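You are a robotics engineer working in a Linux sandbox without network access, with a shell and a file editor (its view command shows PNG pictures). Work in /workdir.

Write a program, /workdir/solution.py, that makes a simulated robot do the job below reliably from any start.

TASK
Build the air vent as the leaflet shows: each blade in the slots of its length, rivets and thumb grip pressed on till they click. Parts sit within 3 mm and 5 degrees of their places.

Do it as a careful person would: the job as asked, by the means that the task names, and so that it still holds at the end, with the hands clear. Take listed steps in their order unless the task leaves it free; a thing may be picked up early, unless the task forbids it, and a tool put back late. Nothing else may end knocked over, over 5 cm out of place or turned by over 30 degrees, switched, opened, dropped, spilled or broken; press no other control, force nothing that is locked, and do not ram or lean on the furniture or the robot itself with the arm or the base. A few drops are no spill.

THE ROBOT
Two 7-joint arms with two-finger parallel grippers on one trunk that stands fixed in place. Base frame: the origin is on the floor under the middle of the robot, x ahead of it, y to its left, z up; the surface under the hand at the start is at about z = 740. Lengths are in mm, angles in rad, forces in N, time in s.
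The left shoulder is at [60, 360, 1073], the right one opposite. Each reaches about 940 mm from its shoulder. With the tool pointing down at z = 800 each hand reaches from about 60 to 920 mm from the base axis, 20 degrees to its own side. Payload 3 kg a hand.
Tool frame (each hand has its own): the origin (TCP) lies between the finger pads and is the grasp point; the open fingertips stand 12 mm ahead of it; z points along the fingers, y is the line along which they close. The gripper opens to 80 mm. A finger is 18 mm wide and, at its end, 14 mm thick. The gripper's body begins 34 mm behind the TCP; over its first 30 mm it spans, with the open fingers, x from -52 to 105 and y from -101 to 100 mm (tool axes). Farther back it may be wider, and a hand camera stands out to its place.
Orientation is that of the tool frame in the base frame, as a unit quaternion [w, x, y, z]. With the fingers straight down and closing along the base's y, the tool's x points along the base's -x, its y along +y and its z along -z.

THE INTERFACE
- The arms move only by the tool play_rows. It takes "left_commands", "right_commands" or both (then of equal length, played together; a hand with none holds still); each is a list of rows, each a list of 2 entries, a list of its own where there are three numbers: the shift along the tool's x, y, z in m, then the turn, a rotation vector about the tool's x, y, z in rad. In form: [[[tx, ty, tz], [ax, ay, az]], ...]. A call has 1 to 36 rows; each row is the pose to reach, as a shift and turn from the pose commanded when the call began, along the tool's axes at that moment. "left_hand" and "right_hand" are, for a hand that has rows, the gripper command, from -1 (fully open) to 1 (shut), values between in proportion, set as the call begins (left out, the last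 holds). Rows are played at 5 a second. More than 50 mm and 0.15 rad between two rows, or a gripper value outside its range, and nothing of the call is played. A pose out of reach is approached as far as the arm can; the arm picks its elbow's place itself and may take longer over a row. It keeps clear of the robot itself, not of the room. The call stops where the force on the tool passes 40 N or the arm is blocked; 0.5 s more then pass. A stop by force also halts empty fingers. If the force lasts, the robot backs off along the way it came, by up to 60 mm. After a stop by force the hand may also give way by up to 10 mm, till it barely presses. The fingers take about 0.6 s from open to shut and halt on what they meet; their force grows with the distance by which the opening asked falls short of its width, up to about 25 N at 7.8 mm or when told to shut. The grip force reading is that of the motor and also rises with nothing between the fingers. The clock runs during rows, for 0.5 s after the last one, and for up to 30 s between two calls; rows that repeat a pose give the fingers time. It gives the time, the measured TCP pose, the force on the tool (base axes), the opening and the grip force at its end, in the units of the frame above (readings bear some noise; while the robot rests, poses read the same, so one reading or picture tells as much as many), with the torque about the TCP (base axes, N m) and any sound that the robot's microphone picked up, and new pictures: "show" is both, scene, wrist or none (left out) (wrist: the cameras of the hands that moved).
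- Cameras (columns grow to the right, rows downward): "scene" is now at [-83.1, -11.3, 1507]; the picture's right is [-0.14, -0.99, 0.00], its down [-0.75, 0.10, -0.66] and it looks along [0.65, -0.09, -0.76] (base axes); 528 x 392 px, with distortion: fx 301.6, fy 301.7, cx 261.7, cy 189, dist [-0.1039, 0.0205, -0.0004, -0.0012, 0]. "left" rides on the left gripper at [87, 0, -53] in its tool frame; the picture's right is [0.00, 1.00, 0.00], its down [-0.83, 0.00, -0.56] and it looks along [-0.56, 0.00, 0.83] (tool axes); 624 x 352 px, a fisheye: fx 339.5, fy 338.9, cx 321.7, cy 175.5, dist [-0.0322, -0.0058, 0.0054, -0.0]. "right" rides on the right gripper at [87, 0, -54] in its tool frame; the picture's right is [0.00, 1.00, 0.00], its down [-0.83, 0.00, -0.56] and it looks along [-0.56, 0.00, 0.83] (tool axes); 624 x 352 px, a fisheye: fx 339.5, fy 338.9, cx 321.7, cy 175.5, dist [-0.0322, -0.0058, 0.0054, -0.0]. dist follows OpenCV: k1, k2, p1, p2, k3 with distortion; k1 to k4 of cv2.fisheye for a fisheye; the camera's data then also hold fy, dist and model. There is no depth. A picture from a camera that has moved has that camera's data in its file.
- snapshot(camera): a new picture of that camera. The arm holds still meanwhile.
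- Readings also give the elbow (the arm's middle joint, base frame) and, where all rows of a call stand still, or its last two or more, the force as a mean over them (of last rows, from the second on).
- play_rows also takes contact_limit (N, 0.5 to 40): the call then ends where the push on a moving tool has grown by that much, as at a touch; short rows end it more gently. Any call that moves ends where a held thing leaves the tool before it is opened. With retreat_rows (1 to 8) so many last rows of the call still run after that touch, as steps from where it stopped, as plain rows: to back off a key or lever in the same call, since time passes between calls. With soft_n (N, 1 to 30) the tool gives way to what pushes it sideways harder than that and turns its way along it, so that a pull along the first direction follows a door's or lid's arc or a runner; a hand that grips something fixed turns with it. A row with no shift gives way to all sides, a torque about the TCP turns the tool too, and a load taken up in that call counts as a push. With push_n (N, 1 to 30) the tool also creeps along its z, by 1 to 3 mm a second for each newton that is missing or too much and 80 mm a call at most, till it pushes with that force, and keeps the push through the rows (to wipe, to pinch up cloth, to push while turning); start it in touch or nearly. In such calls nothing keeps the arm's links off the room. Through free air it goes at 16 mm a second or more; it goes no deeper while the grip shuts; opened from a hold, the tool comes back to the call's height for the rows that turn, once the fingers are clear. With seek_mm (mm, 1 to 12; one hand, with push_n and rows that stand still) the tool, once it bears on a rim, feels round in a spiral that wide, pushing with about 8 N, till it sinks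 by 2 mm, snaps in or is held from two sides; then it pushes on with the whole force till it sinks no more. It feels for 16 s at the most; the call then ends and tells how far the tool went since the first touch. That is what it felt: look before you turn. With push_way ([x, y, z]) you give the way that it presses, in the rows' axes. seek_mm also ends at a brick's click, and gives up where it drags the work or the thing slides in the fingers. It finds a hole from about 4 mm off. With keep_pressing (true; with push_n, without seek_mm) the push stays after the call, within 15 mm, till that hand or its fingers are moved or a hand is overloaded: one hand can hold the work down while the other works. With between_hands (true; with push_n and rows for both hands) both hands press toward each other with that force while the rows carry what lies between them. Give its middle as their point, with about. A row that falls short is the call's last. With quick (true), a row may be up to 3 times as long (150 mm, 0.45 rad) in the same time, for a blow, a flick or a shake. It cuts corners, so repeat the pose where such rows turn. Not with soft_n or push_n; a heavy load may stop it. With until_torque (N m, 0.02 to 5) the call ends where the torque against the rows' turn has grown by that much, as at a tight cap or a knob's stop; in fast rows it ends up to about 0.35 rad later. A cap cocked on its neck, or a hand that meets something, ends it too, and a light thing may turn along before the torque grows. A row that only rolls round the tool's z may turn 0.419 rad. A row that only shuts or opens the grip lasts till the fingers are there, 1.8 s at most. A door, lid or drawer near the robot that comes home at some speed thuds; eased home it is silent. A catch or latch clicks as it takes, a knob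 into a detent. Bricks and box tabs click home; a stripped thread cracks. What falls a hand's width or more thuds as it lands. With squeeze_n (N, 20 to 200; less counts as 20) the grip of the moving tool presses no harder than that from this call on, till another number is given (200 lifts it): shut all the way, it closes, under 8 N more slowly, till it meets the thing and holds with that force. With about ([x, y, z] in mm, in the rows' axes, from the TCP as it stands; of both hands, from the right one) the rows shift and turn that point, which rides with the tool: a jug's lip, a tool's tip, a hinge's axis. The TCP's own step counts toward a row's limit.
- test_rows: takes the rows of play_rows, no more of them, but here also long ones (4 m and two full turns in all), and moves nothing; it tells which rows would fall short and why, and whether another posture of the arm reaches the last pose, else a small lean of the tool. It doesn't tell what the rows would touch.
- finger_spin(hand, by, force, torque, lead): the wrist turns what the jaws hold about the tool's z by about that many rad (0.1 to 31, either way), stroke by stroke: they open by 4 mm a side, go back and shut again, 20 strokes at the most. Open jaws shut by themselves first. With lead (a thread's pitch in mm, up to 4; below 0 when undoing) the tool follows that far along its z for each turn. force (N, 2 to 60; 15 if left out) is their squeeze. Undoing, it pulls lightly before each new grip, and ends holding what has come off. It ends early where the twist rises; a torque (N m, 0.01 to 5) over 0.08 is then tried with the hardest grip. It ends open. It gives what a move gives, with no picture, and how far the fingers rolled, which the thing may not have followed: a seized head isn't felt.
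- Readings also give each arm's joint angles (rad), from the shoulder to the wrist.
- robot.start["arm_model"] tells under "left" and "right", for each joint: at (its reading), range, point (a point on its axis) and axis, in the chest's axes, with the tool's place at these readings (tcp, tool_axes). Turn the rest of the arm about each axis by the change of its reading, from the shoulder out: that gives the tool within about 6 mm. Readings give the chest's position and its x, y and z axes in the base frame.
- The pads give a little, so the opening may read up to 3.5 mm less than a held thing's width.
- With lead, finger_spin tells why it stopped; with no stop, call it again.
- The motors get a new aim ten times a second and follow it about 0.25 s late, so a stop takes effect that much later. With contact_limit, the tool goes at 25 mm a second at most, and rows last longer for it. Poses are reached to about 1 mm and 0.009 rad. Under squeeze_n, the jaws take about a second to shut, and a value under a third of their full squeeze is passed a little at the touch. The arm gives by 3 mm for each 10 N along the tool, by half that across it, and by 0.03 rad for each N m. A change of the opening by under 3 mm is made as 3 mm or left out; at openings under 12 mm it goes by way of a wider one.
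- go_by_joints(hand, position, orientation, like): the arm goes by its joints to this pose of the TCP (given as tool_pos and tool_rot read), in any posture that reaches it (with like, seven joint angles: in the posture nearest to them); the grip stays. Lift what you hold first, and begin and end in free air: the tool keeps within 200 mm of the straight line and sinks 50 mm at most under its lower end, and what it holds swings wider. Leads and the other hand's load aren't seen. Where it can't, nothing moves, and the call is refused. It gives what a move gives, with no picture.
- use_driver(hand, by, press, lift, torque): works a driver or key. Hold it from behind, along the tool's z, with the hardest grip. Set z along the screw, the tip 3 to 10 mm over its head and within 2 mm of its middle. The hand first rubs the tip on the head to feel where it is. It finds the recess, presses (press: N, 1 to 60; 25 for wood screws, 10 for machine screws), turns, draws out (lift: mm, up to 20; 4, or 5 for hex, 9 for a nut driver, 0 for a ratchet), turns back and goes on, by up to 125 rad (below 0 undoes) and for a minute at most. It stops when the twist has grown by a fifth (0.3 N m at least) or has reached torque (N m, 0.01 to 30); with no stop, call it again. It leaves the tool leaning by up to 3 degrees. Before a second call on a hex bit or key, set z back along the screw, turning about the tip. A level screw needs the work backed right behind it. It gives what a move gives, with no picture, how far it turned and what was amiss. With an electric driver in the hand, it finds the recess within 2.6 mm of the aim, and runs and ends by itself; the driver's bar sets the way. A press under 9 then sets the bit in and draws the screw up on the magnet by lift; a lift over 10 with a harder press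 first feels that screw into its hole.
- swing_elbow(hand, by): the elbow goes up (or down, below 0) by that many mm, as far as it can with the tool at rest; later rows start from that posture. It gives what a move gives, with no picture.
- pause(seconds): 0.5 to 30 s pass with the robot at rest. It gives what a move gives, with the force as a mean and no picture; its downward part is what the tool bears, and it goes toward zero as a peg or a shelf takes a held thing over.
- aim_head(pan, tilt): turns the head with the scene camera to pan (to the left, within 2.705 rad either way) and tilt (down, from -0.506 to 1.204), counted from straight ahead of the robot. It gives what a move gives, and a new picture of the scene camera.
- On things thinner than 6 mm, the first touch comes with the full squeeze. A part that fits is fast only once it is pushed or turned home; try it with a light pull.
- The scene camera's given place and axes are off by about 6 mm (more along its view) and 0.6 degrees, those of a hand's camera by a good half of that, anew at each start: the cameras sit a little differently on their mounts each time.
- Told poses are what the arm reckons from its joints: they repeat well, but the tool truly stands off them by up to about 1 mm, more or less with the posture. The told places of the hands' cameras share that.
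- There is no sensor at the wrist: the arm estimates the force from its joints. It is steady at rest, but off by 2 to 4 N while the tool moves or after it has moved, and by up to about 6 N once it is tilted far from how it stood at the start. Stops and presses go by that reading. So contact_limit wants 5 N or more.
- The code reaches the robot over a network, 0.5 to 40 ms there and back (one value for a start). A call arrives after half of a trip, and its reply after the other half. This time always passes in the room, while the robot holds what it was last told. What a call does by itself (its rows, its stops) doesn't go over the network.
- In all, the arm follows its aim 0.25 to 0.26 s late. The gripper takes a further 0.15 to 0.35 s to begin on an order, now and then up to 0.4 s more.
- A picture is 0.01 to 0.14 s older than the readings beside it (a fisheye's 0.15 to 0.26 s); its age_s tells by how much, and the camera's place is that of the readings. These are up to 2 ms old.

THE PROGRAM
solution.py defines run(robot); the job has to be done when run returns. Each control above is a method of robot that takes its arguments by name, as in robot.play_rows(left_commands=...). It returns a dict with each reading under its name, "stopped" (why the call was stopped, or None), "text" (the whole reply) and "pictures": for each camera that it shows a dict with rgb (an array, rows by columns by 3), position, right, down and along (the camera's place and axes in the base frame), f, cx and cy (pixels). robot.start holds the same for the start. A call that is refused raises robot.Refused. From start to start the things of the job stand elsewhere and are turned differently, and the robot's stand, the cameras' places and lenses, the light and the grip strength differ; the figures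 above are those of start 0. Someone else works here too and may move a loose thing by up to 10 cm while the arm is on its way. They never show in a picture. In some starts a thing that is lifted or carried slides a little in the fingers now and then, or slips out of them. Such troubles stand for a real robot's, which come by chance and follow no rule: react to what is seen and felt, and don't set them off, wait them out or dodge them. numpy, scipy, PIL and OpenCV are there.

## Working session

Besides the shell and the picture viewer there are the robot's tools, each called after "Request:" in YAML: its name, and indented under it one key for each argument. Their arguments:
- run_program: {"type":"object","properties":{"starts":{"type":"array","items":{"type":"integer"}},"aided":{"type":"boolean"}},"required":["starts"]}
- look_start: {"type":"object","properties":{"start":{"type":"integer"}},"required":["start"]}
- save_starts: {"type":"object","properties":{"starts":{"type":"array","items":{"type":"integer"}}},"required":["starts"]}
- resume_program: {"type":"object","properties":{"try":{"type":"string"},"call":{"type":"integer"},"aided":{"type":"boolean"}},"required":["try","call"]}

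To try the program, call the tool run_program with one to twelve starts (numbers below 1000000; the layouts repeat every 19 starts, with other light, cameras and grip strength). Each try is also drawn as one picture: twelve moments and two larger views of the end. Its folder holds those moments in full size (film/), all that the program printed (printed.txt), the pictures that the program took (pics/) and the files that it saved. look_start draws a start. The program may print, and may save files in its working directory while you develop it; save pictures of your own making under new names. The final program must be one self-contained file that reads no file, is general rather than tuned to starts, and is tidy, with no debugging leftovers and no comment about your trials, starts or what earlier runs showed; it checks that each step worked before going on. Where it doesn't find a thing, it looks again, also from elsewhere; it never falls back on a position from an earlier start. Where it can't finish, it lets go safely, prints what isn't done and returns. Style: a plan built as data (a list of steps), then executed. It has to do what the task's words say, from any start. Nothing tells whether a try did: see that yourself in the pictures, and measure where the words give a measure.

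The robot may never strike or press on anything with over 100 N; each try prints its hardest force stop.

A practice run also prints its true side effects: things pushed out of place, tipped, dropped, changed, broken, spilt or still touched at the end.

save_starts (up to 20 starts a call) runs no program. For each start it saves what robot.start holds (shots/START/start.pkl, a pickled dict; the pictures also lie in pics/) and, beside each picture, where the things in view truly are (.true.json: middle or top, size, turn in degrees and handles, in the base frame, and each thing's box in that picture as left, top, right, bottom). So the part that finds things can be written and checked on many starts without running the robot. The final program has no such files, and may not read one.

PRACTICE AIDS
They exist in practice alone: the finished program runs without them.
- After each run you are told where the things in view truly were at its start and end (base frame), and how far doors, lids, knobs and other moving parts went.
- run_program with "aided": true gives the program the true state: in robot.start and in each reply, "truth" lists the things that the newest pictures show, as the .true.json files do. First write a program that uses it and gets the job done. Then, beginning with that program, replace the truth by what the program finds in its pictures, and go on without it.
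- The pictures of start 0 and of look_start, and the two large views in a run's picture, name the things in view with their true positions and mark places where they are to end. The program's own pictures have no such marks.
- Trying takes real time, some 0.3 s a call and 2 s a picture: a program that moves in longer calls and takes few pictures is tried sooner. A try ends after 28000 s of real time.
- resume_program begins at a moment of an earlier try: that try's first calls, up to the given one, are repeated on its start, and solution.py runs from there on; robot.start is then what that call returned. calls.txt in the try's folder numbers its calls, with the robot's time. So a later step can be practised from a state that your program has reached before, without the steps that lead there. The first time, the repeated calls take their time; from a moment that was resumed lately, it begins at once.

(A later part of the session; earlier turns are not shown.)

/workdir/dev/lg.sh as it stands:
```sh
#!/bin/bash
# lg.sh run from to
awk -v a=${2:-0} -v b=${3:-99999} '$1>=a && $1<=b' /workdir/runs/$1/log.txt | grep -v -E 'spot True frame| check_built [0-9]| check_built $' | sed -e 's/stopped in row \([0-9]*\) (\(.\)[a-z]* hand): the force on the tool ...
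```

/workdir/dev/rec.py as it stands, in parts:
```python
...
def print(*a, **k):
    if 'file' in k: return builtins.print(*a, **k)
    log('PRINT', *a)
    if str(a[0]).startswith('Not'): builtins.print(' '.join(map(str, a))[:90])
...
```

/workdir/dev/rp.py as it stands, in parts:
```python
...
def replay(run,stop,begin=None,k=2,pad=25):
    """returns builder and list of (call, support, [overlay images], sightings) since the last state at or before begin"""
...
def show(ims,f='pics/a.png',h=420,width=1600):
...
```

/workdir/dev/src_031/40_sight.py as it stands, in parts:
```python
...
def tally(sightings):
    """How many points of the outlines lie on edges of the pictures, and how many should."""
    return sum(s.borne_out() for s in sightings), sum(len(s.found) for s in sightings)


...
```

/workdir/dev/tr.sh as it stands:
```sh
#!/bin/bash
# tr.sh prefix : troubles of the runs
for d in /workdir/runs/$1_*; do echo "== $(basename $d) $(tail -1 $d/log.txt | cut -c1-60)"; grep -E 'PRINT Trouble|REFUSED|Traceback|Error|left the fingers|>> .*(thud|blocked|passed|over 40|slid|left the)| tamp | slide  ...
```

Request:
run_program:
  starts: [190,192,193,194,196,198,199,201,202,204,205,206]

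```text
start 190: the program ran to its end; ended at 1351 s after 722 calls; force stops 0; side effects: none; picture: runs/033_start190/film.png
truly, at the start (base frame, mm): vent frame middle [598.0, -62.0, 750.0], turned -80.0 degrees; black vent blade middle [530.0, 190.0, 758.0], turned -112.0 degrees; black vent blade middle [458.0, 219.0, 758.0], turned -112.0 degrees; black vent blade middle [578.0, 170.0, 758.0], turned -112.0 degrees; silver vent blade middle [506.0, 200.0, 760.0], turned -112.0 degrees; black vent blade middle [434.0, 229.0, 758.0], turned -112.0 degrees; black vent blade middle [554.0, 180.0, 758.0], turned -112.0 degrees; black vent blade middle [482.0, 209.0, 758.0], turned -112.0 degrees; keeper rail middle [324.0, -350.0, 744.0], turned 171.0 degrees; keeper rail middle [578.0, -278.0, 744.0], turned 127.0 degrees; push rivet middle [781.0, -373.0, 746.0], turned 31.0 degrees; push rivet middle [506.0, -379.0, 746.0], turned 79.0 degrees; push rivet middle [722.0, -283.0, 746.0], turned -70.0 degrees; push rivet middle [427.0, -264.0, 746.0], turned -108.0 degrees; red thumb grip middle [407.0, -90.0, 746.0], turned 100.0 degrees; blade rack middle [506.0, 200.0, 748.0], turned -112.0 degrees
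truly, at the end (base frame, mm): vent frame middle [607.0, -62.0, 750.0], turned -80.0 degrees; black vent blade middle [548.0, -72.0, 752.0], turned -80.0 degrees; black vent blade middle [567.0, -68.0, 752.0], turned -80.0 degrees; black vent blade middle [587.0, -65.0, 752.0], turned -80.0 degrees; silver vent blade middle [607.0, -61.0, 754.0], turned -80.0 degrees; black vent blade middle [627.0, -59.0, 752.0], turned -80.0 degrees; black vent blade middle [646.0, -55.0, 752.0], turned -80.0 degrees; black vent blade middle [666.0, -52.0, 752.0], turned -80.0 degrees; keeper rail middle [621.0, -142.0, 759.0], turned 89.0 degrees; keeper rail middle [593.0, 18.0, 759.0], turned 111.0 degrees; push rivet middle [545.0, -140.0, 761.0], turned -84.0 degrees; push rivet middle [696.0, -144.0, 761.0], turned -38.0 degrees; push rivet middle [523.0, -9.0, 761.0], turned -64.0 degrees; push rivet middle [663.0, 45.0, 761.0], turned -77.0 degrees; red thumb grip middle [607.0, -61.0, 763.0], turned 100.0 degrees

start 192: the program ran to its end; ended at 1446 s after 741 calls; force stops 0; side effects: none; picture: runs/033_start192/film.png
truly, at the start (base frame, mm): vent frame middle [690.0, -69.0, 750.0], turned -90.0 degrees; black vent blade middle [656.0, 216.0, 758.0], turned -89.0 degrees; black vent blade middle [578.0, 214.0, 758.0], turned -89.0 degrees; black vent blade middle [708.0, 217.0, 758.0], turned -89.0 degrees; silver vent blade middle [630.0, 215.0, 760.0], turned -89.0 degrees; black vent blade middle [552.0, 214.0, 758.0], turned -89.0 degrees; black vent blade middle [682.0, 217.0, 758.0], turned -89.0 degrees; black vent blade middle [604.0, 215.0, 758.0], turned -89.0 degrees; keeper rail middle [562.0, -283.0, 744.0], turned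 -176.0 degrees; keeper rail middle [629.0, -477.0, 744.0], turned 132.0 degrees; push rivet middle [695.0, -233.0, 746.0], turned 98.0 degrees; push rivet middle [934.0, -408.0, 746.0], turned 74.0 degrees; push rivet middle [392.0, -261.0, 746.0], turned 39.0 degrees; push rivet middle [559.0, -73.0, 746.0], turned 66.0 degrees; red thumb grip middle [693.0, -289.0, 746.0], turned 40.0 degrees; blade rack middle [630.0, 215.0, 748.0], turned -89.0 degrees
truly, at the end (base frame, mm): vent frame middle [695.0, -73.0, 750.0], turned -102.0 degrees; black vent blade middle [636.0, -60.0, 752.0], turned -102.0 degrees; black vent blade middle [655.0, -64.0, 752.0], turned -102.0 degrees; black vent blade middle [675.0, -68.0, 752.0], turned -102.0 degrees; silver vent blade middle [695.0, -73.0, 754.0], turned -102.0 degrees; black vent blade middle [714.0, -76.0, 752.0], turned -102.0 degrees; black vent blade middle [734.0, -81.0, 752.0], turned -102.0 degrees; black vent blade middle [753.0, -84.0, 752.0], turned -102.0 degrees; keeper rail middle [711.0, 7.0, 759.0], turned 89.0 degrees; keeper rail middle [679.0, -152.0, 759.0], turned -113.0 degrees; push rivet middle [636.0, 7.0, 761.0], turned -84.0 degrees; push rivet middle [748.0, -181.0, 761.0], turned 45.0 degrees; push rivet middle [787.0, 6.0, 761.0], turned 6.0 degrees; red thumb grip middle [695.0, -73.0, 763.0], turned 78.0 degrees

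start 193: the program ran to its end; ended at 1348 s after 711 calls; force stops 0; side effects: none; picture: runs/033_start193/film.png
truly, at the start (base frame, mm): vent frame middle [418.0, 68.0, 750.0], turned -5.0 degrees; black vent blade middle [616.0, 335.0, 758.0], turned -86.0 degrees; black vent blade middle [538.0, 330.0, 758.0], turned -86.0 degrees; black vent blade middle [668.0, 339.0, 758.0], turned -86.0 degrees; silver vent blade middle [590.0, 334.0, 760.0], turned -86.0 degrees; black vent blade middle [512.0, 328.0, 758.0], turned -86.0 degrees; black vent blade middle [642.0, 337.0, 758.0], turned -86.0 degrees; black vent blade middle [564.0, 332.0, 758.0], turned -86.0 degrees; keeper rail middle [340.0, -249.0, 744.0], turned -95.0 degrees; keeper rail middle [526.0, -108.0, 744.0], turned 79.0 degrees; push rivet middle [623.0, 34.0, 746.0], turned -157.0 degrees; push rivet middle [790.0, -227.0, 746.0], turned 80.0 degrees; push rivet middle [671.0, -161.0, 746.0], turned 18.0 degrees; push rivet middle [417.0, -161.0, 746.0], turned 38.0 degrees; red thumb grip middle [571.0, -177.0, 746.0], turned -45.0 degrees; blade rack middle [590.0, 334.0, 748.0], turned -86.0 degrees
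truly, at the end (base frame, mm): vent frame middle [418.0, 79.0, 750.0], turned -6.0 degrees; black vent blade middle [411.0, 19.0, 752.0], turned 174.0 degrees; black vent blade middle [414.0, 39.0, 752.0], turned 174.0 degrees; black vent blade middle [415.0, 59.0, 752.0], turned 174.0 degrees; silver vent blade middle [418.0, 79.0, 754.0], turned 174.0 degrees; black vent blade middle [420.0, 98.0, 752.0], turned -6.0 degrees; black vent blade middle [422.0, 118.0, 752.0], turned -6.0 degrees; black vent blade middle [424.0, 138.0, 752.0], turned -6.0 degrees; keeper rail middle [498.0, 70.0, 759.0], turned -17.0 degrees; keeper rail middle [337.0, 87.0, 759.0], turned -175.0 degrees; push rivet middle [330.0, 162.0, 761.0], turned 126.0 degrees; push rivet middle [476.0, -2.0, 761.0], turned -84.0 degrees; push rivet middle [521.0, 142.0, 761.0], turned -55.0 degrees; push rivet middle [344.0, 12.0, 761.0], turned 116.0 degrees; red thumb grip middle [418.0, 79.0, 763.0], turned -6.0 degrees

start 194: the program ran to its end; ended at 2199 s after 1188 calls; force stops 0; side effects: none; picture: runs/033_start194/film.png
truly, at the start (base frame, mm): vent frame middle [577.0, 116.0, 750.0], turned 142.0 degrees; black vent blade middle [584.0, 376.0, 758.0], turned -102.0 degrees; black vent blade middle [508.0, 393.0, 758.0], turned -102.0 degrees; black vent blade middle [635.0, 365.0, 758.0], turned -102.0 degrees; silver vent blade middle [559.0, 382.0, 760.0], turned -102.0 degrees; black vent blade middle [482.0, 398.0, 758.0], turned -102.0 degrees; black vent blade middle [610.0, 371.0, 758.0], turned -102.0 degrees; black vent blade middle [533.0, 387.0, 758.0], turned -102.0 degrees; keeper rail middle [577.0, -102.0, 744.0], turned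 -47.0 degrees; keeper rail middle [344.0, -100.0, 744.0], turned -26.0 degrees; push rivet middle [635.0, -292.0, 746.0], turned -127.0 degrees; push rivet middle [676.0, -81.0, 746.0], turned 162.0 degrees; push rivet middle [519.0, -210.0, 746.0], turned -71.0 degrees; push rivet middle [780.0, -238.0, 746.0], turned -111.0 degrees; red thumb grip middle [458.0, -73.0, 746.0], turned 143.0 degrees; rivet stand middle [620.0, -220.0, 750.0], turned -90.0 degrees
truly, at the end (base frame, mm): vent frame middle [571.0, 108.0, 750.0], turned 142.0 degrees; black vent blade middle [608.0, 155.0, 752.0], turned -39.0 degrees; black vent blade middle [596.0, 139.0, 752.0], turned -38.0 degrees; black vent blade middle [583.0, 124.0, 752.0], turned -39.0 degrees; silver vent blade middle [571.0, 108.0, 754.0], turned -39.0 degrees; black vent blade middle [559.0, 92.0, 752.0], turned -39.0 degrees; black vent blade middle [547.0, 77.0, 752.0], turned -38.0 degrees; black vent blade middle [534.0, 61.0, 752.0], turned -38.0 degrees; keeper rail middle [635.0, 57.0, 759.0], turned -27.0 degrees; keeper rail middle [508.0, 158.0, 759.0], turned -50.0 degrees; push rivet middle [450.0, 109.0, 761.0], turned -88.0 degrees; push rivet middle [360.0, -201.0, 752.0], turned 7.0 degrees; push rivet middle [600.0, -10.0, 761.0], turned -69.0 degrees; push rivet middle [669.0, 124.0, 761.0], turned -36.0 degrees; red thumb grip middle [458.0, -73.0, 746.0], turned 143.0 degrees
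Not done: put in the rivet at the narrow end of the second keeper rail; put in the thumb g

start 196: the program ran to its end; ended at 1443 s after 766 calls; force stops 0; side effects: none; picture: runs/033_start196/film.png
truly, at the start (base frame, mm): vent frame middle [529.0, -41.0, 750.0], turned 2.0 degrees; black vent blade middle [624.0, 202.0, 758.0], turned -106.0 degrees; black vent blade middle [549.0, 223.0, 758.0], turned -106.0 degrees; black vent blade middle [674.0, 188.0, 758.0], turned -106.0 degrees; silver vent blade middle [599.0, 209.0, 760.0], turned -106.0 degrees; black vent blade middle [523.0, 230.0, 758.0], turned -106.0 degrees; black vent blade middle [649.0, 195.0, 758.0], turned -106.0 degrees; black vent blade middle [574.0, 216.0, 758.0], turned -106.0 degrees; keeper rail middle [502.0, -254.0, 744.0], turned -82.0 degrees; keeper rail middle [798.0, -328.0, 744.0], turned 8.0 degrees; push rivet middle [445.0, -414.0, 746.0], turned -54.0 degrees; push rivet middle [400.0, -181.0, 746.0], turned -154.0 degrees; push rivet middle [686.0, -140.0, 746.0], turned 63.0 degrees; push rivet middle [671.0, -214.0, 746.0], turned -170.0 degrees; red thumb grip middle [331.0, -255.0, 746.0], turned 168.0 degrees; rivet stand middle [620.0, -370.0, 750.0], turned -90.0 degrees
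truly, at the end (base frame, mm): vent frame middle [532.0, -35.0, 750.0], turned 2.0 degrees; black vent blade middle [534.0, -95.0, 752.0], turned -178.0 degrees; black vent blade middle [533.0, -75.0, 752.0], turned -178.0 degrees; black vent blade middle [532.0, -55.0, 752.0], turned 2.0 degrees; silver vent blade middle [532.0, -35.0, 754.0], turned -178.0 degrees; black vent blade middle [531.0, -15.0, 752.0], turned -177.0 degrees; black vent blade middle [530.0, 5.0, 752.0], turned 2.0 degrees; black vent blade middle [529.0, 25.0, 752.0], turned -178.0 degrees; keeper rail middle [451.0, -39.0, 759.0], turned 14.0 degrees; keeper rail middle [612.0, -32.0, 759.0], turned -9.0 degrees; push rivet middle [601.0, -106.0, 761.0], turned -98.0 degrees; push rivet middle [433.0, 35.0, 761.0], turned 111.0 degrees; push rivet middle [624.0, 43.0, 761.0], turned -114.0 degrees; push rivet middle [468.0, -112.0, 761.0], turned -114.0 degrees; red thumb grip middle [532.0, -35.0, 763.0], turned -178.0 degrees

start 198: the program ran to its end; ended at 1401 s after 733 calls; force stops 1, the hardest at 41 N; side effects: none; picture: runs/033_start198/film.png
truly, at the start (base frame, mm): vent frame middle [605.0, -52.0, 750.0], turned -96.0 degrees; black vent blade middle [669.0, 228.0, 758.0], turned -91.0 degrees; black vent blade middle [591.0, 229.0, 758.0], turned -91.0 degrees; black vent blade middle [721.0, 228.0, 758.0], turned -91.0 degrees; silver vent blade middle [643.0, 229.0, 760.0], turned -91.0 degrees; black vent blade middle [565.0, 230.0, 758.0], turned -91.0 degrees; black vent blade middle [695.0, 228.0, 758.0], turned -91.0 degrees; black vent blade middle [617.0, 229.0, 758.0], turned -91.0 degrees; keeper rail middle [435.0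, -100.0, 744.0], turned 145.0 degrees; keeper rail middle [360.0, -257.0, 744.0], turned -61.0 degrees; push rivet middle [629.0, -261.0, 746.0], turned 163.0 degrees; push rivet middle [671.0, -439.0, 746.0], turned -165.0 degrees; push rivet middle [698.0, -398.0, 746.0], turned 27.0 degrees; push rivet middle [764.0, -361.0, 746.0], turned -145.0 degrees; red thumb grip middle [529.0, -378.0, 746.0], turned 75.0 degrees; blade rack middle [643.0, 229.0, 748.0], turned -91.0 degrees
truly, at the end (base frame, mm): vent frame middle [614.0, -51.0, 750.0], turned -97.0 degrees; black vent blade middle [554.0, -44.0, 752.0], turned -97.0 degrees; black vent blade middle [574.0, -46.0, 752.0], turned -97.0 degrees; black vent blade middle [594.0, -48.0, 752.0], turned -97.0 degrees; silver vent blade middle [614.0, -51.0, 754.0], turned -97.0 degrees; black vent blade middle [634.0, -53.0, 752.0], turned -97.0 degrees; black vent blade middle [654.0, -56.0, 752.0], turned -97.0 degrees; black vent blade middle [674.0, -58.0, 752.0], turned -97.0 degrees; keeper rail middle [624.0, 29.0, 759.0], turned -86.0 degrees; keeper rail middle [604.0, -132.0, 759.0], turned 72.0 degrees; push rivet middle [698.0, 35.0, 761.0], turned -32.0 degrees; push rivet middle [532.0, -108.0, 761.0], turned -100.0 degrees; push rivet middle [676.0, -155.0, 761.0], turned -71.0 degrees; push rivet middle [548.0, 23.0, 761.0], turned -89.0 degrees; red thumb grip middle [614.0, -51.0, 763.0], turned 83.0 degrees

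start 199: the program ran to its end; ended at 1693 s after 866 calls; force stops 0; side effects: none; picture: runs/033_start199/film.png
truly, at the start (base frame, mm): vent frame middle [570.0, -3.0, 750.0], turned 152.0 degrees; black vent blade middle [623.0, 241.0, 758.0], turned -110.0 degrees; black vent blade middle [550.0, 268.0, 758.0], turned -110.0 degrees; black vent blade middle [672.0, 223.0, 758.0], turned -110.0 degrees; silver vent blade middle [599.0, 250.0, 760.0], turned -110.0 degrees; black vent blade middle [525.0, 277.0, 758.0], turned -110.0 degrees; black vent blade middle [648.0, 232.0, 758.0], turned -110.0 degrees; black vent blade middle [574.0, 259.0, 758.0], turned -110.0 degrees; keeper rail middle [717.0, -202.0, 744.0], turned -64.0 degrees; keeper rail middle [439.0, -221.0, 744.0], turned 44.0 degrees; push rivet middle [697.0, -278.0, 746.0], turned 47.0 degrees; push rivet middle [688.0, -398.0, 746.0], turned 20.0 degrees; push rivet middle [851.0, -242.0, 746.0], turned 103.0 degrees; push rivet middle [743.0, -54.0, 746.0], turned 50.0 degrees; red thumb grip middle [917.0, -227.0, 746.0], turned 45.0 degrees; blade rack middle [599.0, 250.0, 748.0], turned -110.0 degrees
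truly, at the end (base frame, mm): vent frame middle [561.0, -24.0, 750.0], turned 153.0 degrees; black vent blade middle [588.0, 30.0, 752.0], turned -26.0 degrees; black vent blade middle [579.0, 12.0, 752.0], turned -26.0 degrees; black vent blade middle [570.0, -6.0, 752.0], turned -26.0 degrees; silver vent blade middle [561.0, -24.0, 754.0], turned -26.0 degrees; black vent blade middle [552.0, -42.0, 752.0], turned -26.0 degrees; black vent blade middle [543.0, -60.0, 752.0], turned -26.0 degrees; black vent blade middle [534.0, -78.0, 752.0], turned -27.0 degrees; keeper rail middle [488.0, 12.0, 759.0], turned -38.0 degrees; keeper rail middle [633.0, -60.0, 759.0], turned -15.0 degrees; push rivet middle [535.0, 72.0, 761.0], turned -81.0 degrees; push rivet middle [442.0, -47.0, 761.0], turned 63.0 degrees; push rivet middle [613.0, -133.0, 761.0], turned -4.0 degrees; red thumb grip middle [561.0, -24.0, 763.0], turned 153.0 degrees

start 201: the program ran to its end; ended at 1544 s after 823 calls; force stops 0; side effects: none; picture: runs/033_start201/film.png
truly, at the start (base frame, mm): vent frame middle [520.0, 33.0, 750.0], turned 174.0 degrees; black vent blade middle [512.0, 267.0, 758.0], turned -91.0 degrees; black vent blade middle [434.0, 269.0, 758.0], turned -91.0 degrees; black vent blade middle [564.0, 266.0, 758.0], turned -91.0 degrees; silver vent blade middle [486.0, 268.0, 760.0], turned -91.0 degrees; black vent blade middle [408.0, 270.0, 758.0], turned -91.0 degrees; black vent blade middle [538.0, 267.0, 758.0], turned -91.0 degrees; black vent blade middle [460.0, 268.0, 758.0], turned -91.0 degrees; keeper rail middle [391.0, -276.0, 744.0], turned 14.0 degrees; keeper rail middle [646.0, -169.0, 744.0], turned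 -95.0 degrees; push rivet middle [482.0, -387.0, 746.0], turned 5.0 degrees; push rivet middle [706.0, 30.0, 746.0], turned -122.0 degrees; push rivet middle [742.0, -309.0, 746.0], turned 45.0 degrees; push rivet middle [659.0, -354.0, 746.0], turned 131.0 degrees; red thumb grip middle [700.0, -25.0, 746.0], turned -171.0 degrees; blade rack middle [486.0, 268.0, 748.0], turned -91.0 degrees
truly, at the end (base frame, mm): vent frame middle [519.0, 32.0, 750.0], turned 173.0 degrees; black vent blade middle [526.0, 92.0, 752.0], turned -7.0 degrees; black vent blade middle [524.0, 72.0, 752.0], turned -7.0 degrees; black vent blade middle [522.0, 52.0, 752.0], turned -7.0 degrees; silver vent blade middle [520.0, 32.0, 754.0], turned -7.0 degrees; black vent blade middle [516.0, 12.0, 752.0], turned -7.0 degrees; black vent blade middle [514.0, -8.0, 752.0], turned 173.0 degrees; black vent blade middle [512.0, -28.0, 752.0], turned -7.0 degrees; keeper rail middle [439.0, 41.0, 759.0], turned -18.0 degrees; keeper rail middle [599.0, 22.0, 759.0], turned 4.0 degrees; push rivet middle [462.0, 113.0, 761.0], turned -59.0 degrees; push rivet middle [605.0, -53.0, 761.0], turned 64.0 degrees; push rivet middle [594.0, 97.0, 761.0], turned -71.0 degrees; push rivet middle [415.0, -30.0, 761.0], turned -115.0 degrees; red thumb grip middle [520.0, 32.0, 763.0], turned 173.0 degrees

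start 202: the program ran to its end; ended at 1378 s after 714 calls; force stops 0; side effects: none; picture: runs/033_start202/film.png
truly, at the start (base frame, mm): vent frame middle [563.0, 69.0, 750.0], turned 4.0 degrees; black vent blade middle [653.0, 309.0, 758.0], turned -106.0 degrees; black vent blade middle [578.0, 331.0, 758.0], turned -106.0 degrees; black vent blade middle [703.0, 295.0, 758.0], turned -106.0 degrees; silver vent blade middle [628.0, 317.0, 760.0], turned -106.0 degrees; black vent blade middle [553.0, 338.0, 758.0], turned -106.0 degrees; black vent blade middle [678.0, 302.0, 758.0], turned -106.0 degrees; black vent blade middle [603.0, 324.0, 758.0], turned -106.0 degrees; keeper rail middle [602.0, -98.0, 744.0], turned -77.0 degrees; keeper rail middle [727.0, -11.0, 744.0], turned -177.0 degrees; push rivet middle [519.0, -266.0, 746.0], turned 113.0 degrees; push rivet middle [555.0, -220.0, 746.0], turned 178.0 degrees; push rivet middle [765.0, -143.0, 746.0], turned -94.0 degrees; push rivet middle [781.0, -385.0, 746.0], turned 154.0 degrees; red thumb grip middle [727.0, -169.0, 746.0], turned 135.0 degrees; rivet stand middle [670.0, -270.0, 750.0], turned -90.0 degrees
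truly, at the end (base frame, mm): vent frame middle [565.0, 75.0, 750.0], turned 4.0 degrees; black vent blade middle [569.0, 15.0, 752.0], turned -176.0 degrees; black vent blade middle [568.0, 35.0, 752.0], turned -176.0 degrees; black vent blade middle [566.0, 55.0, 752.0], turned -176.0 degrees; silver vent blade middle [565.0, 75.0, 754.0], turned -176.0 degrees; black vent blade middle [563.0, 95.0, 752.0], turned -176.0 degrees; black vent blade middle [562.0, 115.0, 752.0], turned -176.0 degrees; black vent blade middle [561.0, 135.0, 752.0], turned 4.0 degrees; keeper rail middle [484.0, 69.0, 759.0], turned 15.0 degrees; keeper rail middle [645.0, 80.0, 759.0], turned 173.0 degrees; push rivet middle [655.0, 156.0, 761.0], turned -75.0 degrees; push rivet middle [504.0, -3.0, 761.0], turned -100.0 degrees; push rivet middle [464.0, 143.0, 761.0], turned -20.0 degrees; red thumb grip middle [565.0, 75.0, 763.0], turned -176.0 degrees

start 204: the program ran to its end; ended at 1443 s after 743 calls; force stops 0; side effects: none; picture: runs/033_start204/film.png
truly, at the start (base frame, mm): vent frame middle [638.0, -21.0, 750.0], turned 6.0 degrees; black vent blade middle [722.0, 251.0, 758.0], turned -55.0 degrees; black vent blade middle [658.0, 207.0, 758.0], turned -55.0 degrees; black vent blade middle [765.0, 280.0, 758.0], turned -55.0 degrees; silver vent blade middle [701.0, 236.0, 760.0], turned -55.0 degrees; black vent blade middle [637.0, 192.0, 758.0], turned -55.0 degrees; black vent blade middle [744.0, 266.0, 758.0], turned -55.0 degrees; black vent blade middle [680.0, 221.0, 758.0], turned -55.0 degrees; keeper rail middle [616.0, -163.0, 744.0], turned -94.0 degrees; keeper rail middle [841.0, -389.0, 744.0], turned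 77.0 degrees; push rivet middle [622.0, -254.0, 746.0], turned 94.0 degrees; push rivet middle [528.0, -274.0, 746.0], turned -120.0 degrees; push rivet middle [627.0, -382.0, 746.0], turned 46.0 degrees; push rivet middle [694.0, -267.0, 746.0], turned 32.0 degrees; red thumb grip middle [739.0, -172.0, 746.0], turned -83.0 degrees; rivet stand middle [720.0, -320.0, 750.0], turned -90.0 degrees
truly, at the end (base frame, mm): vent frame middle [639.0, -16.0, 750.0], turned 6.0 degrees; black vent blade middle [645.0, -76.0, 752.0], turned -174.0 degrees; black vent blade middle [643.0, -56.0, 752.0], turned -174.0 degrees; black vent blade middle [641.0, -36.0, 752.0], turned -174.0 degrees; silver vent blade middle [639.0, -16.0, 754.0], turned -174.0 degrees; black vent blade middle [637.0, 4.0, 752.0], turned 6.0 degrees; black vent blade middle [635.0, 24.0, 752.0], turned 6.0 degrees; black vent blade middle [633.0, 44.0, 752.0], turned 6.0 degrees; keeper rail middle [558.0, -24.0, 759.0], turned 17.0 degrees; keeper rail middle [720.0, -8.0, 759.0], turned 175.0 degrees; push rivet middle [536.0, 48.0, 761.0], turned -71.0 degrees; push rivet middle [727.0, 67.0, 761.0], turned -74.0 degrees; push rivet middle [712.0, -83.0, 761.0], turned -79.0 degrees; push rivet middle [580.0, -96.0, 761.0], turned -82.0 degrees; red thumb grip middle [639.0, -16.0, 763.0], turned -175.0 degrees

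start 205: the program ran to its end; ended at 1300 s after 702 calls; force stops 0; side effects: none; picture: runs/033_start205/film.png
truly, at the start (base frame, mm): vent frame middle [497.0, 52.0, 750.0], turned 162.0 degrees; black vent blade middle [582.0, 285.0, 758.0], turned -89.0 degrees; black vent blade middle [504.0, 284.0, 758.0], turned -89.0 degrees; black vent blade middle [634.0, 286.0, 758.0], turned -89.0 degrees; silver vent blade middle [556.0, 285.0, 760.0], turned -89.0 degrees; black vent blade middle [478.0, 283.0, 758.0], turned -89.0 degrees; black vent blade middle [608.0, 286.0, 758.0], turned -89.0 degrees; black vent blade middle [530.0, 284.0, 758.0], turned -89.0 degrees; keeper rail middle [374.0, -107.0, 744.0], turned 88.0 degrees; keeper rail middle [700.0, 22.0, 744.0], turned 33.0 degrees; push rivet middle [659.0, -202.0, 746.0], turned -1.0 degrees; push rivet middle [653.0, -336.0, 746.0], turned -143.0 degrees; push rivet middle [588.0, -204.0, 746.0], turned 145.0 degrees; push rivet middle [583.0, -130.0, 746.0], turned 125.0 degrees; red thumb grip middle [516.0, -130.0, 746.0], turned 7.0 degrees; blade rack middle [556.0, 285.0, 748.0], turned -89.0 degrees
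truly, at the end (base frame, mm): vent frame middle [495.0, 44.0, 750.0], turned 163.0 degrees; black vent blade middle [513.0, 101.0, 752.0], turned -17.0 degrees; black vent blade middle [507.0, 82.0, 752.0], turned -17.0 degrees; black vent blade middle [501.0, 63.0, 752.0], turned -17.0 degrees; silver vent blade middle [495.0, 44.0, 754.0], turned -17.0 degrees; black vent blade middle [489.0, 25.0, 752.0], turned -17.0 degrees; black vent blade middle [483.0, 6.0, 752.0], turned -17.0 degrees; black vent blade middle [478.0, -13.0, 752.0], turned -17.0 degrees; keeper rail middle [572.0, 20.0, 759.0], turned 174.0 degrees; keeper rail middle [417.0, 68.0, 759.0], turned -28.0 degrees; push rivet middle [382.0, 2.0, 761.0], turned -102.0 degrees; push rivet middle [453.0, 134.0, 761.0], turned -88.0 degrees; push rivet middle [580.0, 96.0, 761.0], turned -74.0 degrees; push rivet middle [565.0, -55.0, 761.0], turned 76.0 degrees; red thumb grip middle [495.0, 44.0, 763.0], turned 163.0 degrees

start 206: the program ran to its end; ended at 1407 s after 724 calls; force stops 0; side effects: none; picture: runs/033_start206/film.png
truly, at the start (base frame, mm): vent frame middle [595.0, -29.0, 750.0], turned 77.0 degrees; black vent blade middle [533.0, 255.0, 758.0], turned -61.0 degrees; black vent blade middle [465.0, 217.0, 758.0], turned -61.0 degrees; black vent blade middle [578.0, 280.0, 758.0], turned -61.0 degrees; silver vent blade middle [510.0, 242.0, 760.0], turned -61.0 degrees; black vent blade middle [442.0, 204.0, 758.0], turned -61.0 degrees; black vent blade middle [556.0, 267.0, 758.0], turned -61.0 degrees; black vent blade middle [487.0, 229.0, 758.0], turned -61.0 degrees; keeper rail middle [551.0, -191.0, 744.0], turned -85.0 degrees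; keeper rail middle [522.0, -458.0, 744.0], turned 177.0 degrees; push rivet middle [443.0, 35.0, 746.0], turned -76.0 degrees; push rivet middle [471.0, -285.0, 746.0], turned -174.0 degrees; push rivet middle [864.0, -198.0, 746.0], turned -91.0 degrees; push rivet middle [772.0, -367.0, 746.0], turned -146.0 degrees; red thumb grip middle [350.0, -193.0, 746.0], turned 175.0 degrees; rivet stand middle [620.0, -320.0, 750.0], turned -90.0 degrees
truly, at the end (base frame, mm): vent frame middle [591.0, -28.0, 750.0], turned 77.0 degrees; black vent blade middle [649.0, -41.0, 752.0], turned -103.0 degrees; black vent blade middle [630.0, -37.0, 752.0], turned -103.0 degrees; black vent blade middle [610.0, -32.0, 752.0], turned -103.0 degrees; silver vent blade middle [591.0, -27.0, 754.0], turned -103.0 degrees; black vent blade middle [571.0, -24.0, 752.0], turned -103.0 degrees; black vent blade middle [552.0, -19.0, 752.0], turned -103.0 degrees; black vent blade middle [532.0, -15.0, 752.0], turned -103.0 degrees; keeper rail middle [573.0, -107.0, 759.0], turned -91.0 degrees; keeper rail middle [609.0, 51.0, 759.0], turned -114.0 degrees; push rivet middle [498.0, -105.0, 761.0], turned -103.0 degrees; push rivet middle [649.0, -109.0, 761.0], turned -50.0 degrees; push rivet middle [540.0, 82.0, 761.0], turned -25.0 degrees; push rivet middle [678.0, 20.0, 761.0], turned -15.0 degrees; red thumb grip middle [591.0, -27.0, 763.0], turned -103.0 degrees
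```

```bash
cd /workdir && cp -r dev/src dev/src_033 && dev/tr.sh 033 130 | grep -v "TROUBLE in"
```

```text
== 033_start190 722  END real 2076 cpu 271 sim 1351.0
== 033_start192 741  END real 2144 cpu 290 sim 1446.5
51 slide frame@(690.1,-69.0,754.0 -90.4) (690.1,-69.0,754.0 -101.8)
605 REFUSED go_by_joints it found no way there; nothing moved
== 033_start193 711  END real 2090 cpu 279 sim 1347.9
312 the keeper rail is not where it was.
== 033_start194 1188  END real 2850 cpu 590 sim 2199.5
451 the first keeper rail has left its seat.
791 the rivet is nowhere to be seen.
   x8
== 033_start196 766  END real 2200 cpu 288 sim 1443.2
51 slide blade rack@(598.3,209.6,740.0 74.6) (588.6,212.3,740.0 74.6)
333 the keeper rail is not where it was.
== 033_start198 733  END real 2259 cpu 298 sim 1400.5
424 REFUSED go_by_joints it found no way there; nothing moved
708 >> play_rows stopped in row 8 (left hand): the force on the tool passed its limit at 41 N (the readings are from after the [[-
717 tamp thumb grip@(612.8,-51.8,764.8 -97.0) thumb grip
== 033_start199 866  END real 2356 cpu 305 sim 1693.0
275 tamp black 145 mm blade@(579.6,13.4,753.0 153.4) black 145 mm blade
437 the rivet is not where it was.
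760 drag right cost 3.3 w16 (912.1,-232.6,756.8 22.1) tilt 0.80 thumb grip@(917.1,-227.6,746.5 -135.0)
== 033_start201 823  END real 2257 cpu 288 sim 1544.1
176 REFUSED go_by_joints it found no way there; nothing moved
658 drag right cost 1.0 w24 (482.0,-387.5,754.1 -106.4) tilt 0.00 rivet@(475.1,-388.3,746.5 -83.4)
== 033_start202 714  END real 2054 cpu 271 sim 1377.5
350 drag right cost 0.1 w0 (749.9,-9.7,754.4 -177.1) tilt 0.00 keeper rail@(727.4,-10.8,744.5 92.9)
== 033_start204 743  END real 2167 cpu 299 sim 1442.8
274 REFUSED go_by_joints it found no way there; nothing moved
349 the keeper rail is not where it was.
== 033_start205 702  END real 1976 cpu 242 sim 1300.4
== 033_start206 724  END real 2232 cpu 288 sim 1407.4
511 drag right cost 1.7 w5.4 (863.3,-207.2,755.4 -115.0) tilt 0.30 rivet@(864.0,-189.9,746.5 177.9)
639 tamp rivet@(677.2,20.8,770.1 156.4) rivet at the narrow end of the second keeper rail
```

```bash
cd /workdir && grep " survey" runs/033_start194/log.txt; dev/lg.sh 033_start194 330 520 150 | grep -v "^[0-9]* >> play_rows touch"; dev/lg.sh 033_start194 520 830 130 | grep "locate\|pick\|spot\|rummage\|Trouble\|hand_over\|put_down"
```

```text
39  survey frame@(576.0,116.4,754.0 141.9); leaflet@(751.7,64.7,746.6 1.9); leaflet@(708.7,-795.9,746.6 -0.3); blade rack@(556.0,383.5,740.0 77.4); rivet stand@(621.0,-221.5,740.0 0.0); keeper rail@(576.0,-104.0,744.5 43.4); keeper rail@(343.5,-99.0,744.5 65.1); thumb grip@(458.5,-74.0,746.5 150.0); rivet@(783.5,-231.5,746.5 150.0); rivet@(638.5,-286.5,746.5 150.0); rivet@(516.0,-204.0,746.5 -165.0); rivet@(686.0,-84.0,746.5 75.0)(array([ 201., -919.]), array([970., 670.]))
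331 insert right cost 0.1 w16 (633.9,57.2,775.8 -117.3) tilt 0.00 first keeper rail
337 gauge_seat 2 (570.1,107.8,754.2 141.4) slip [-0.1 -0.1 -0.6 -0. 4.4 -0.8] 0.79/383
343 gauge_seat 2 (570.6,107.2,754.8 141.4) slip [-0.2 -0. -0.6 0.4 2.9 -0.8] 0.72/301 0.72/301
345 lower [-0.6 -0.1 -3.5 0.5 -1.5 1.9] force [-1.3 1.2 7.3] width 14.7
349 gauge_seat 2 (570.7,107.5,754.9 141.4) slip [-0.2 -0. -0.5 0.6 4.6 -1.6] 0.77/295 0.77/295
357 settle keeper rail@(634.2,57.2,762.7 62.7) first keeper rail 
357 misfit 0.44 [-0.1 0.3 0. 8.2 0.7 -0.8] 0.79/498
357 PRINT Done: put in the first keeper rail.
357 locate keeper rail@(343.5,-99.0,744.5 65.1)
363 spot True keeper rail@(344.6,-100.4,744.5 63.8) 0.85/546 0.85/546 0.24/510
363 pick left cost 0.1 w16 (344.6,-100.4,757.1 63.8) tilt 0.00 keeper rail@(344.6,-100.4,744.5 63.8)
367 spot True keeper rail@(344.3,-98.6,744.5 63.9) 0.95/211
372 insert left cost 0.1 w16 (507.5,158.4,775.8 39.9) tilt 0.00 second keeper rail
378 gauge_seat 2 (569.9,107.8,753.3 141.3) slip [ 0.1 -0. 0.4 -0.1 0.6 1.1] 0.75/377
384 gauge_seat 2 (571.7,106.7,754.1 141.4) slip [ 0.1 0. 0.7 0.7 7. -0.3] 0.68/294 0.68/294
389 gauge_seat 2 (570.3,108.1,754.2 141.4) slip [ 0.1 0. 0.5 1.1 1.9 -0.2] 0.72/302 0.72/302
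394 gauge_seat 2 (571.5,106.8,753.9 141.5) slip [ 0.2 0. 0.8 0.6 8.5 -0.3] 0.70/295 0.70/295
396 lower [-0. -0.9 -3.4 4.8 2. -1.7] force [-1.5 -2.3 -1.4] width 14.7
400 gauge_seat 2 (571.9,106.1,754.0 141.5) slip [ 0.2 0.1 0.9 0.3 10.4 -1.7] 0.76/278 0.76/278
408 settle keeper rail@(508.3,157.4,762.2 -139.7) second keeper rail 
408 misfit 1.66 [ -0.4 0.3 -0.6 -25.5 -8.4 -0.8] 0.76/442
408 PRINT Done: put in the second keeper rail.
408 locate rivet@(686.0,-84.0,746.5 75.0)
415 spot True rivet@(683.9,-84.0,746.5 72.3) 0.93/177 0.93/177 0.43/183
415 pick right cost 4.2 w5.4 (669.3,-79.3,754.1 162.3) tilt 0.00 rivet@(683.9,-84.0,746.5 72.3)
418 spot True rivet@(684.5,-84.8,746.5 71.9) 0.96/98
423 hand_over right cost 0.0 w5.4 (410.0,-250.0,805.0 -90.0) tilt 0.79 left cost 0.0 w13 (0.0,0.0,9.6 180.0) tilt 0.00
428 gauge_load (409.8,-233.1,810.2 -90.0) slip [ -0.2 0. 0.1 0. -12.5 0. ] 0.86/49
431 gauge_load (410.2,-232.9,810.3 -90.0) slip [ -0.3 -0. 0.1 0. -25.2 0.1] 0.88/106
438 insert left cost 0.1 w13 (599.7,-10.0,778.6 93.0) tilt 0.00 rivet at the wide end of the first keeper rail
445 gauge_seat 2 (636.9,55.8,757.2 -117.0) slip [ 0.1 -0. 0.5 -0.2 27.4 0. ] 0.58/114
451 gauge_seat 2 (636.4,55.5,757.2 -117.3) slip [ 0. -0.1 0. 0.2 5.4 -0.1] 0.54/102 0.54/102
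451 TROUBLE in check_built the first keeper rail has left its seat
451 PRINT Trouble: the first keeper rail has left its seat.
451 recover
454 put_down left cost 0.1 w13 (360.0,-200.0,766.3 -180.0) tilt 0.00
476 misfit 0.96 [-0. 0.1 0.6 6. 0.1 7.6] 0.77/1162
476 settle keeper rail@(633.4,57.6,759.1 -116.9) first keeper rail
482 misfit 0.73 [ 0. -0.2 0.1 -0.7 0.7 6.5] 0.88/565
482 locate rivet@(516.0,-204.0,746.5 -165.0)
488 spot True rivet@(516.8,-204.1,746.5 -161.1) 0.88/189 0.88/189 0.39/185
488 spot True rivet stand@(620.0,-220.6,740.0 0.3) 0.77/331
488 pick right cost 10.0 w13 (516.8,-204.1,755.0 -71.1) tilt 0.20 rivet@(516.8,-204.1,746.5 -161.1)
491 spot True rivet@(516.5,-203.5,746.5 -161.2) 0.92/97
496 put_down right cost 4.2 w13 (360.0,250.0,756.5 -45.0) tilt 0.20
505 locate rivet@(360.0,250.0,746.5 -87.6)
514 spot True rivet@(360.6,251.7,746.5 -88.2) 0.91/176 0.91/176 0.51/184
514 pick right cost 4.1 w5.4 (371.3,240.8,754.1 -45.6) tilt 0.00 rivet@(360.6,251.7,746.5 -88.2)
519 spot True rivet@(361.2,251.7,746.5 -87.5) 0.95/96
524 hand_over right cost 0.0 w5.4 (460.0,-200.0,805.0 -90.0) tilt 0.79 left cost 0.0 w13 (0.0,0.0,9.6 180.0) tilt 0.00
575 locate rivet@(360.4,-200.1,756.9 0.0)
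582 spot False rivet@(360.4,-200.1,756.9 0.0) 0.37/146 0.31/183
594 spot False rivet@(362.4,-200.6,745.0 -180.0) 0.29/184 0.23/188 0.27/185
620 spot False rivet@(358.5,-199.0,745.0 -180.0) 0.32/185 0.22/200 0.32/185
626 spot True rivet@(781.9,-232.2,746.5 -20.5) 0.84/111
626 spot True rivet@(782.1,-232.1,746.5 159.1) 0.87/164
626 pick right cost 4.1 w5.4 (776.6,-246.5,754.1 -110.5) tilt 0.00 rivet@(781.9,-232.2,746.5 -20.5)
630 spot True rivet@(783.1,-231.1,746.5 -20.9) 0.97/47
635 hand_over right cost 0.0 w5.4 (410.0,-250.0,805.0 -90.0) tilt 0.79 left cost 0.0 w13 (0.0,0.0,9.6 180.0) tilt 0.00
685 locate rivet@(638.5,-286.5,746.5 150.0)
691 spot True rivet@(639.9,-287.1,746.5 143.4) 0.90/185 0.89/185 0.45/184
691 pick right cost 4.1 w5.4 (630.8,-299.4,754.1 -126.6) tilt 0.00 rivet@(639.9,-287.1,746.5 143.4)
694 spot True rivet@(640.4,-286.7,746.5 143.2) 0.99/96
699 hand_over right cost 0.0 w5.4 (410.0,-250.0,805.0 -90.0) tilt 0.79 left cost 0.0 w13 (0.0,0.0,9.6 180.0) tilt 0.00
745 locate rivet@(782.1,-232.1,746.5 159.1)
753 spot False rivet@(782.1,-232.1,746.5 159.1) 0.00/178
785 spot False rivet@(358.5,-196.5,745.0 165.0) 0.28/184 0.21/178 0.28/185
791 spot False rivet@(916.0,-739.0,746.5 15.0) 0.25/186 0.32/192 0.33/202
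791 TROUBLE in locate the rivet is nowhere to be seen
791 PRINT Trouble: the rivet is nowhere to be seen.
805 rummage False rivet@(571.3,108.1,746.5 0.0) tilt 90 0.29/315 0.35/291 0.15/298
805 locate rivet@(571.3,108.1,746.5 0.0)
811 spot False rivet@(571.3,108.1,746.5 0.0) 0.06/94 0.16/70 0.17/145
```

View /workdir/runs/033_start194/film.png

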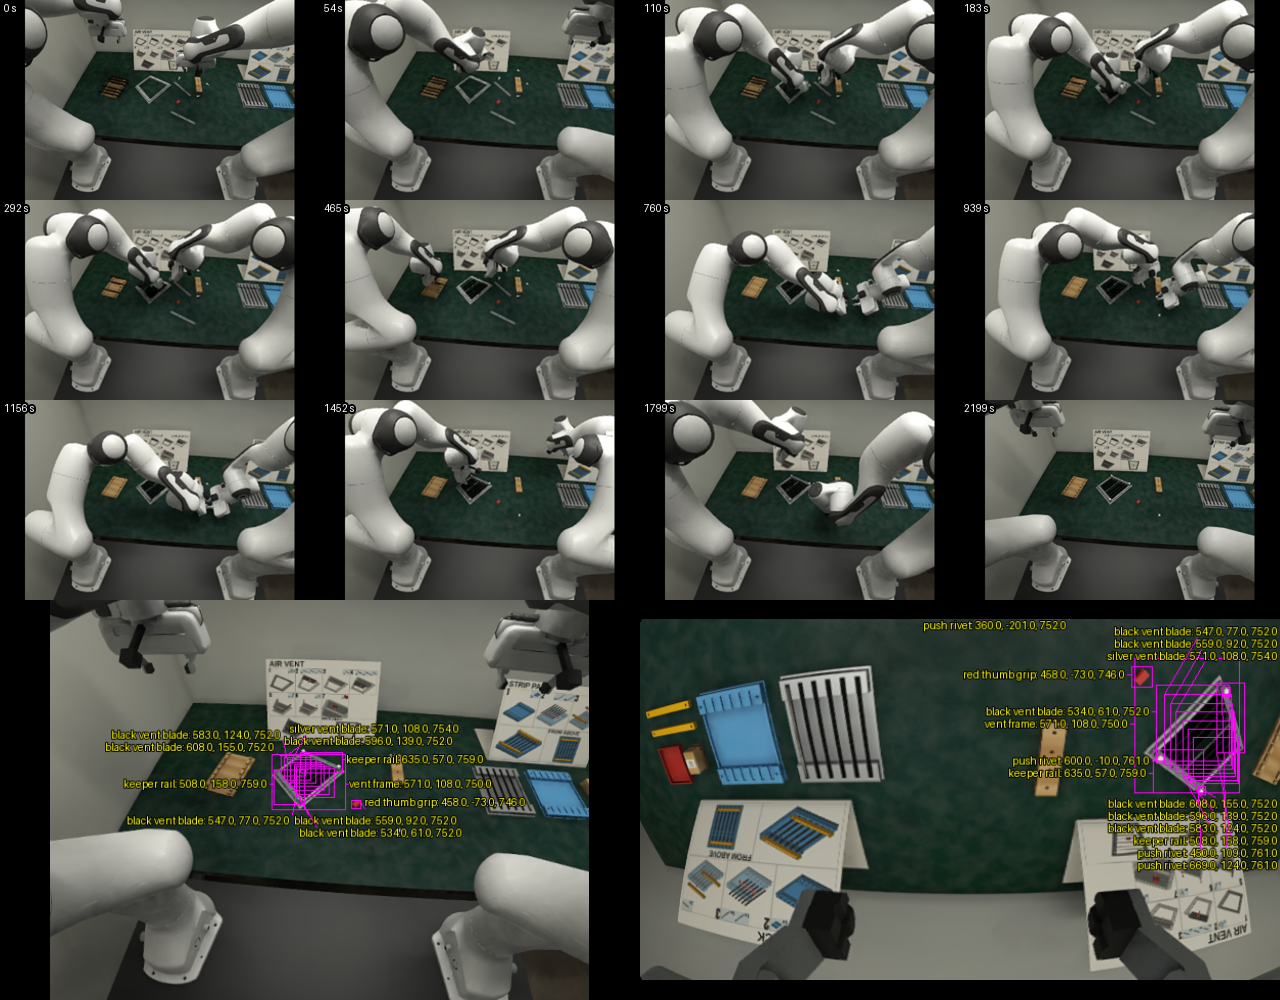

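```bash
cd /workdir && grep -n "^4[45][0-9] .*check_built" runs/033_start194/log.txt | cut -c1-150; cd dev; cat > c65.py <<'P'
from rp import *
b,got=replay('033_start194',451,438,k=3)
print([(n,round(float(v),2)) for n,v,_,_ in got])
n,v,ims,S=got[-1]; print([tally([s]) for s in S])
show(got[-2][2]+ims,h=400)
P
python3 c65.py; sed -n '/^class Sighting/,/^def fit_ends/p' src/40_sight.py
```

```text
205:445   check_built 0.56/358 0.89/246
208:451    TROUBLE in check_built the first keeper rail has left its seat
Trouble: the first keeper rail has left its seat.
[(445, 0.85), (445, 0.58), (445, 0.56), (445, 0.89), (451, 0.82), (451, 0.54), (451, 0.54), (451, 0.33)]
[(np.float32(13.662256), 144), (np.float32(58.80709), 78)]
class Sighting:
    """An outline in a view; chain places it, blocks are its own body and screens the other things in the way."""

    def __init__(self, view, outline, chain, blocks=None, screens=()):
        self.view, self.outline, self.chain, self.blocks, self.screens = view, outline, chain, blocks, list(screens)
        self.shown = self.found = self.marks = self.normals = self.strong = None

    def showing(self, own=True):
        """The part of the outline that the camera should see."""
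        here, eye = placed(self.chain), self.view.camera[:3, 3]
        outline = self.outline.only(self.view.holds(self.view.pixels(carry(here, self.outline.points))))
        if own:
            outline = outline.only(outline.turned_to(carry(inverse(here), eye)))
        for screens in self.screens + ([self.blocks.grown(-0.45).at(here)] if own and self.blocks else []):
            outline = outline.only(~screens.hide(eye, carry(here, outline.points)))
        return outline

    def measure(self, reach):
        """Finds each point's edge in the picture, within reach pixels."""
        self.shown = self.showing()
        if not len(self.shown.points):
            self.found = self.strong = np.zeros(0, bool)
            self.marks = self.normals = np.zeros((0, 2))
            return
        outline = self.shown.at(placed(self.chain))
        pixels, self.normals = self.view.across(outline.points, outline.along, outline.outward())
        steps = np.arange(-reach - 1, reach + 1.01, 0.25)
        grid = pixels[:, None] + steps[:, None] * self.normals[:, None]
        sideways = self.normals[:, None, ::-1] * (-1, 1)
        colours = np.mean([self.view.sample(self.view.smooth, grid + k * sideways) for k in (-1.2, 0, 1.2)], axis=0)
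        fall, steps = colours[:, :-4] - colours[:, 4:], steps[2:-2]
        steep = np.where(outline.bright[:, None], fall.mean(axis=2), np.sqrt((fall ** 2).mean(axis=2)))
        share = steep / (colours[:, 2:-2].mean(axis=2) + 20)
        peaks = (steep[:, 1:-1] >= steep[:, :-2]) & (steep[:, 1:-1] > steep[:, 2:]) & (share[:, 1:-1] > 0.045)
        worth = peaks * np.tanh(share[:, 1:-1] / 0.15) * np.exp(-0.5 * (steps[1:-1] / reach) ** 2)
        best, rows = worth.argmax(axis=1) + 1, np.arange(len(pixels))
        before, top, after = (steep[rows, best + k] for k in (-1, 0, 1))
        spot = steps[best] + 0.25 * np.clip(0.5 * (before - after) / (before - 2 * top + after - 1e-9), -1, 1)
        self.found, self.marks = worth.max(axis=1) > 0, pixels + spot[:, None] * self.normals
        self.strong = ramp(share[rows, best], 0.03, 0.09)

    def found_points(self):
        return carry(placed(self.chain), self.shown.points[self.found])

    def misses(self, way=0):
        """By how many pixels the points, shifted by way, miss the edges that were found for them."""
        pixels = self.view.pixels(self.found_points() + way)
        return ((pixels - self.marks[self.found]) * self.normals[self.found]).sum(axis=1)

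    def borne_out(self):
        """How many of the points lie on clear edges of the picture."""
        distance = np.linalg.norm(self.found_points() - self.view.camera[:3, 3], axis=1)
        return (self.strong[self.found] * (np.abs(self.misses()) < 0.8 + 70 / distance)).sum()

    def slopes(self, free):
        """How the misses change with each of the free guesses."""
        points, misses = self.found_points(), self.misses()
        pull = np.stack([self.misses(0.01 * axis) - misses for axis in (X, Y, Z)], axis=1) / 0.01
        slopes = np.zeros((len(points), len(free), 6))
        for sign, chain in ((1, self.chain), (-1, self.view.chain)):
            for k, guess in enumerate(chain):
                if guess in free:
                    axes, levers = placed(chain[:k])[:3, :3], points - placed(chain[:k + 1])[:3, 3]
                    slopes[:, free.index(guess)] += sign * np.hstack([pull @ axes, np.cross(levers, pull) @ axes])
        return slopes.reshape(len(points), 6 * len(free))

    def agreement(self, poses):
        """How well the picture's edges bear out each of these poses of the chain's last guess."""
        poses = placed(self.chain[:-1]) @ poses
        rolls = np.ptp(poses[:, :3, :3], axis=0).max() > 0.5
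        outline = self.showing(own=not rolls)
        outline = outline.only(np.random.default_rng(0).permutation(len(outline.points))[:700 if rolls else 220])
        if len(outline.points) < 8:
            return np.zeros(len(poses))
        view, scores = self.view, []
        for batch in np.array_split(poses, len(poses) // 500 + 1):
            axes, middles = batch[:, :3, :3].swapaxes(1, 2), batch[:, None, :3, 3]
            points = outline.points @ axes + middles
            pixels, normals = view.across(points, outline.along @ axes, outline.outward() @ axes)
            rise = sum(view.sample(slope, pixels) * normals[..., k, None] for k, slope in enumerate(view.slopes))
            share = np.where(outline.bright, -rise.mean(axis=2), np.sqrt((rise ** 2).mean(axis=2)))
            shows = outline.turned_to(view.eye_in(batch)) if rolls else np.ones(share.shape)
            scores.append((np.tanh(share / 0.15) * shows * view.holds(pixels)).sum(axis=1) / (shows.sum(axis=1) + 5))
        return np.concatenate(scores)


def tally(sightings):
    """How many points of the outlines lie on edges of the pictures, and how many should."""
    return sum(s.borne_out() for s in sightings), sum(len(s.found) for s in sightings)


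def support(sightings):
    """The share of the outlines that lies on edges of the pictures."""
    borne_out, shown = tally(sightings)
    return borne_out / max(shown, 12)


def merit(sightings):
    """Points of the outlines that lie on edges of the pictures, less those that do not."""
    borne_out, shown = tally(sightings)
    return 2 * borne_out - shown


def fit(sightings, free, reaches=(3.5, 2.5, 1.5, 1.5)):
    """Moves the free guesses till the outlines lie on the pictures' edges."""
    trust = np.concatenate([guess.spread for guess in free]) ** -2.0
    for reach in reaches:
        for sighting in sightings:
            sighting.measure(reach)
        for _ in range(3):
            misses = np.concatenate([sighting.misses() for sighting in sightings])
            slopes = np.vstack([sighting.slopes(free) for sighting in sightings])
            weighted = slopes.T / (1 + (misses / (0.35 * reach)) ** 2)
            offsets = np.concatenate([guess.offset() for guess in free])
            steps = np.linalg.solve(weighted @ slopes + np.diag(trust), -weighted @ misses - trust * offsets)
            for guess, step in zip(free, steps.reshape(-1, 6)):
                guess.move(step)


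def spots(reach, step):
    return np.arange(-np.floor(reach / step), np.floor(reach / step) + 1) * step


def scan(sightings, guess, *ranges):
    """Moves the guess to the best of a grid of steps, with one range of values for each of its six ways."""
    steps = np.stack(np.meshgrid(*ranges, indexing='ij'), axis=-1).reshape(-1, 6).astype(float)
    poses = many_poses(guess.pose[:3, 3] + steps[:, :3],
                       Rotation.from_rotvec(steps[:, 3:]) * Rotation.from_matrix(guess.pose[:3, :3]))
    scores = np.mean([sighting.agreement(poses) for sighting in sightings], axis=0)
    scores -= 0.004 * ((steps / (np.abs(steps).max(axis=0) + FIRM)) ** 2).sum(axis=1)
    guess.pose = poses[scores.argmax()]
    return scores.max()


def search(sightings, guess, *ranges):
    """Fits the guess where it is, unless a scan of the ranges finds a place that the pictures bear out far better."""
    prior, start = guess.prior, guess.pose
    scan(sightings, guess, *ranges)
    guess.prior = found = guess.pose
    fit(sightings, [guess])
    there, guess.prior, guess.pose = merit(sightings), prior, start
    fit(sightings, [guess])
    if there - merit(sightings) > 0.22 * max(tally(sightings)[1], 40):
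        guess.prior = guess.pose = found
        fit(sightings, [guess])
        guess.prior = guess.pose


def fit_ends(sightings, guess, reach):
```

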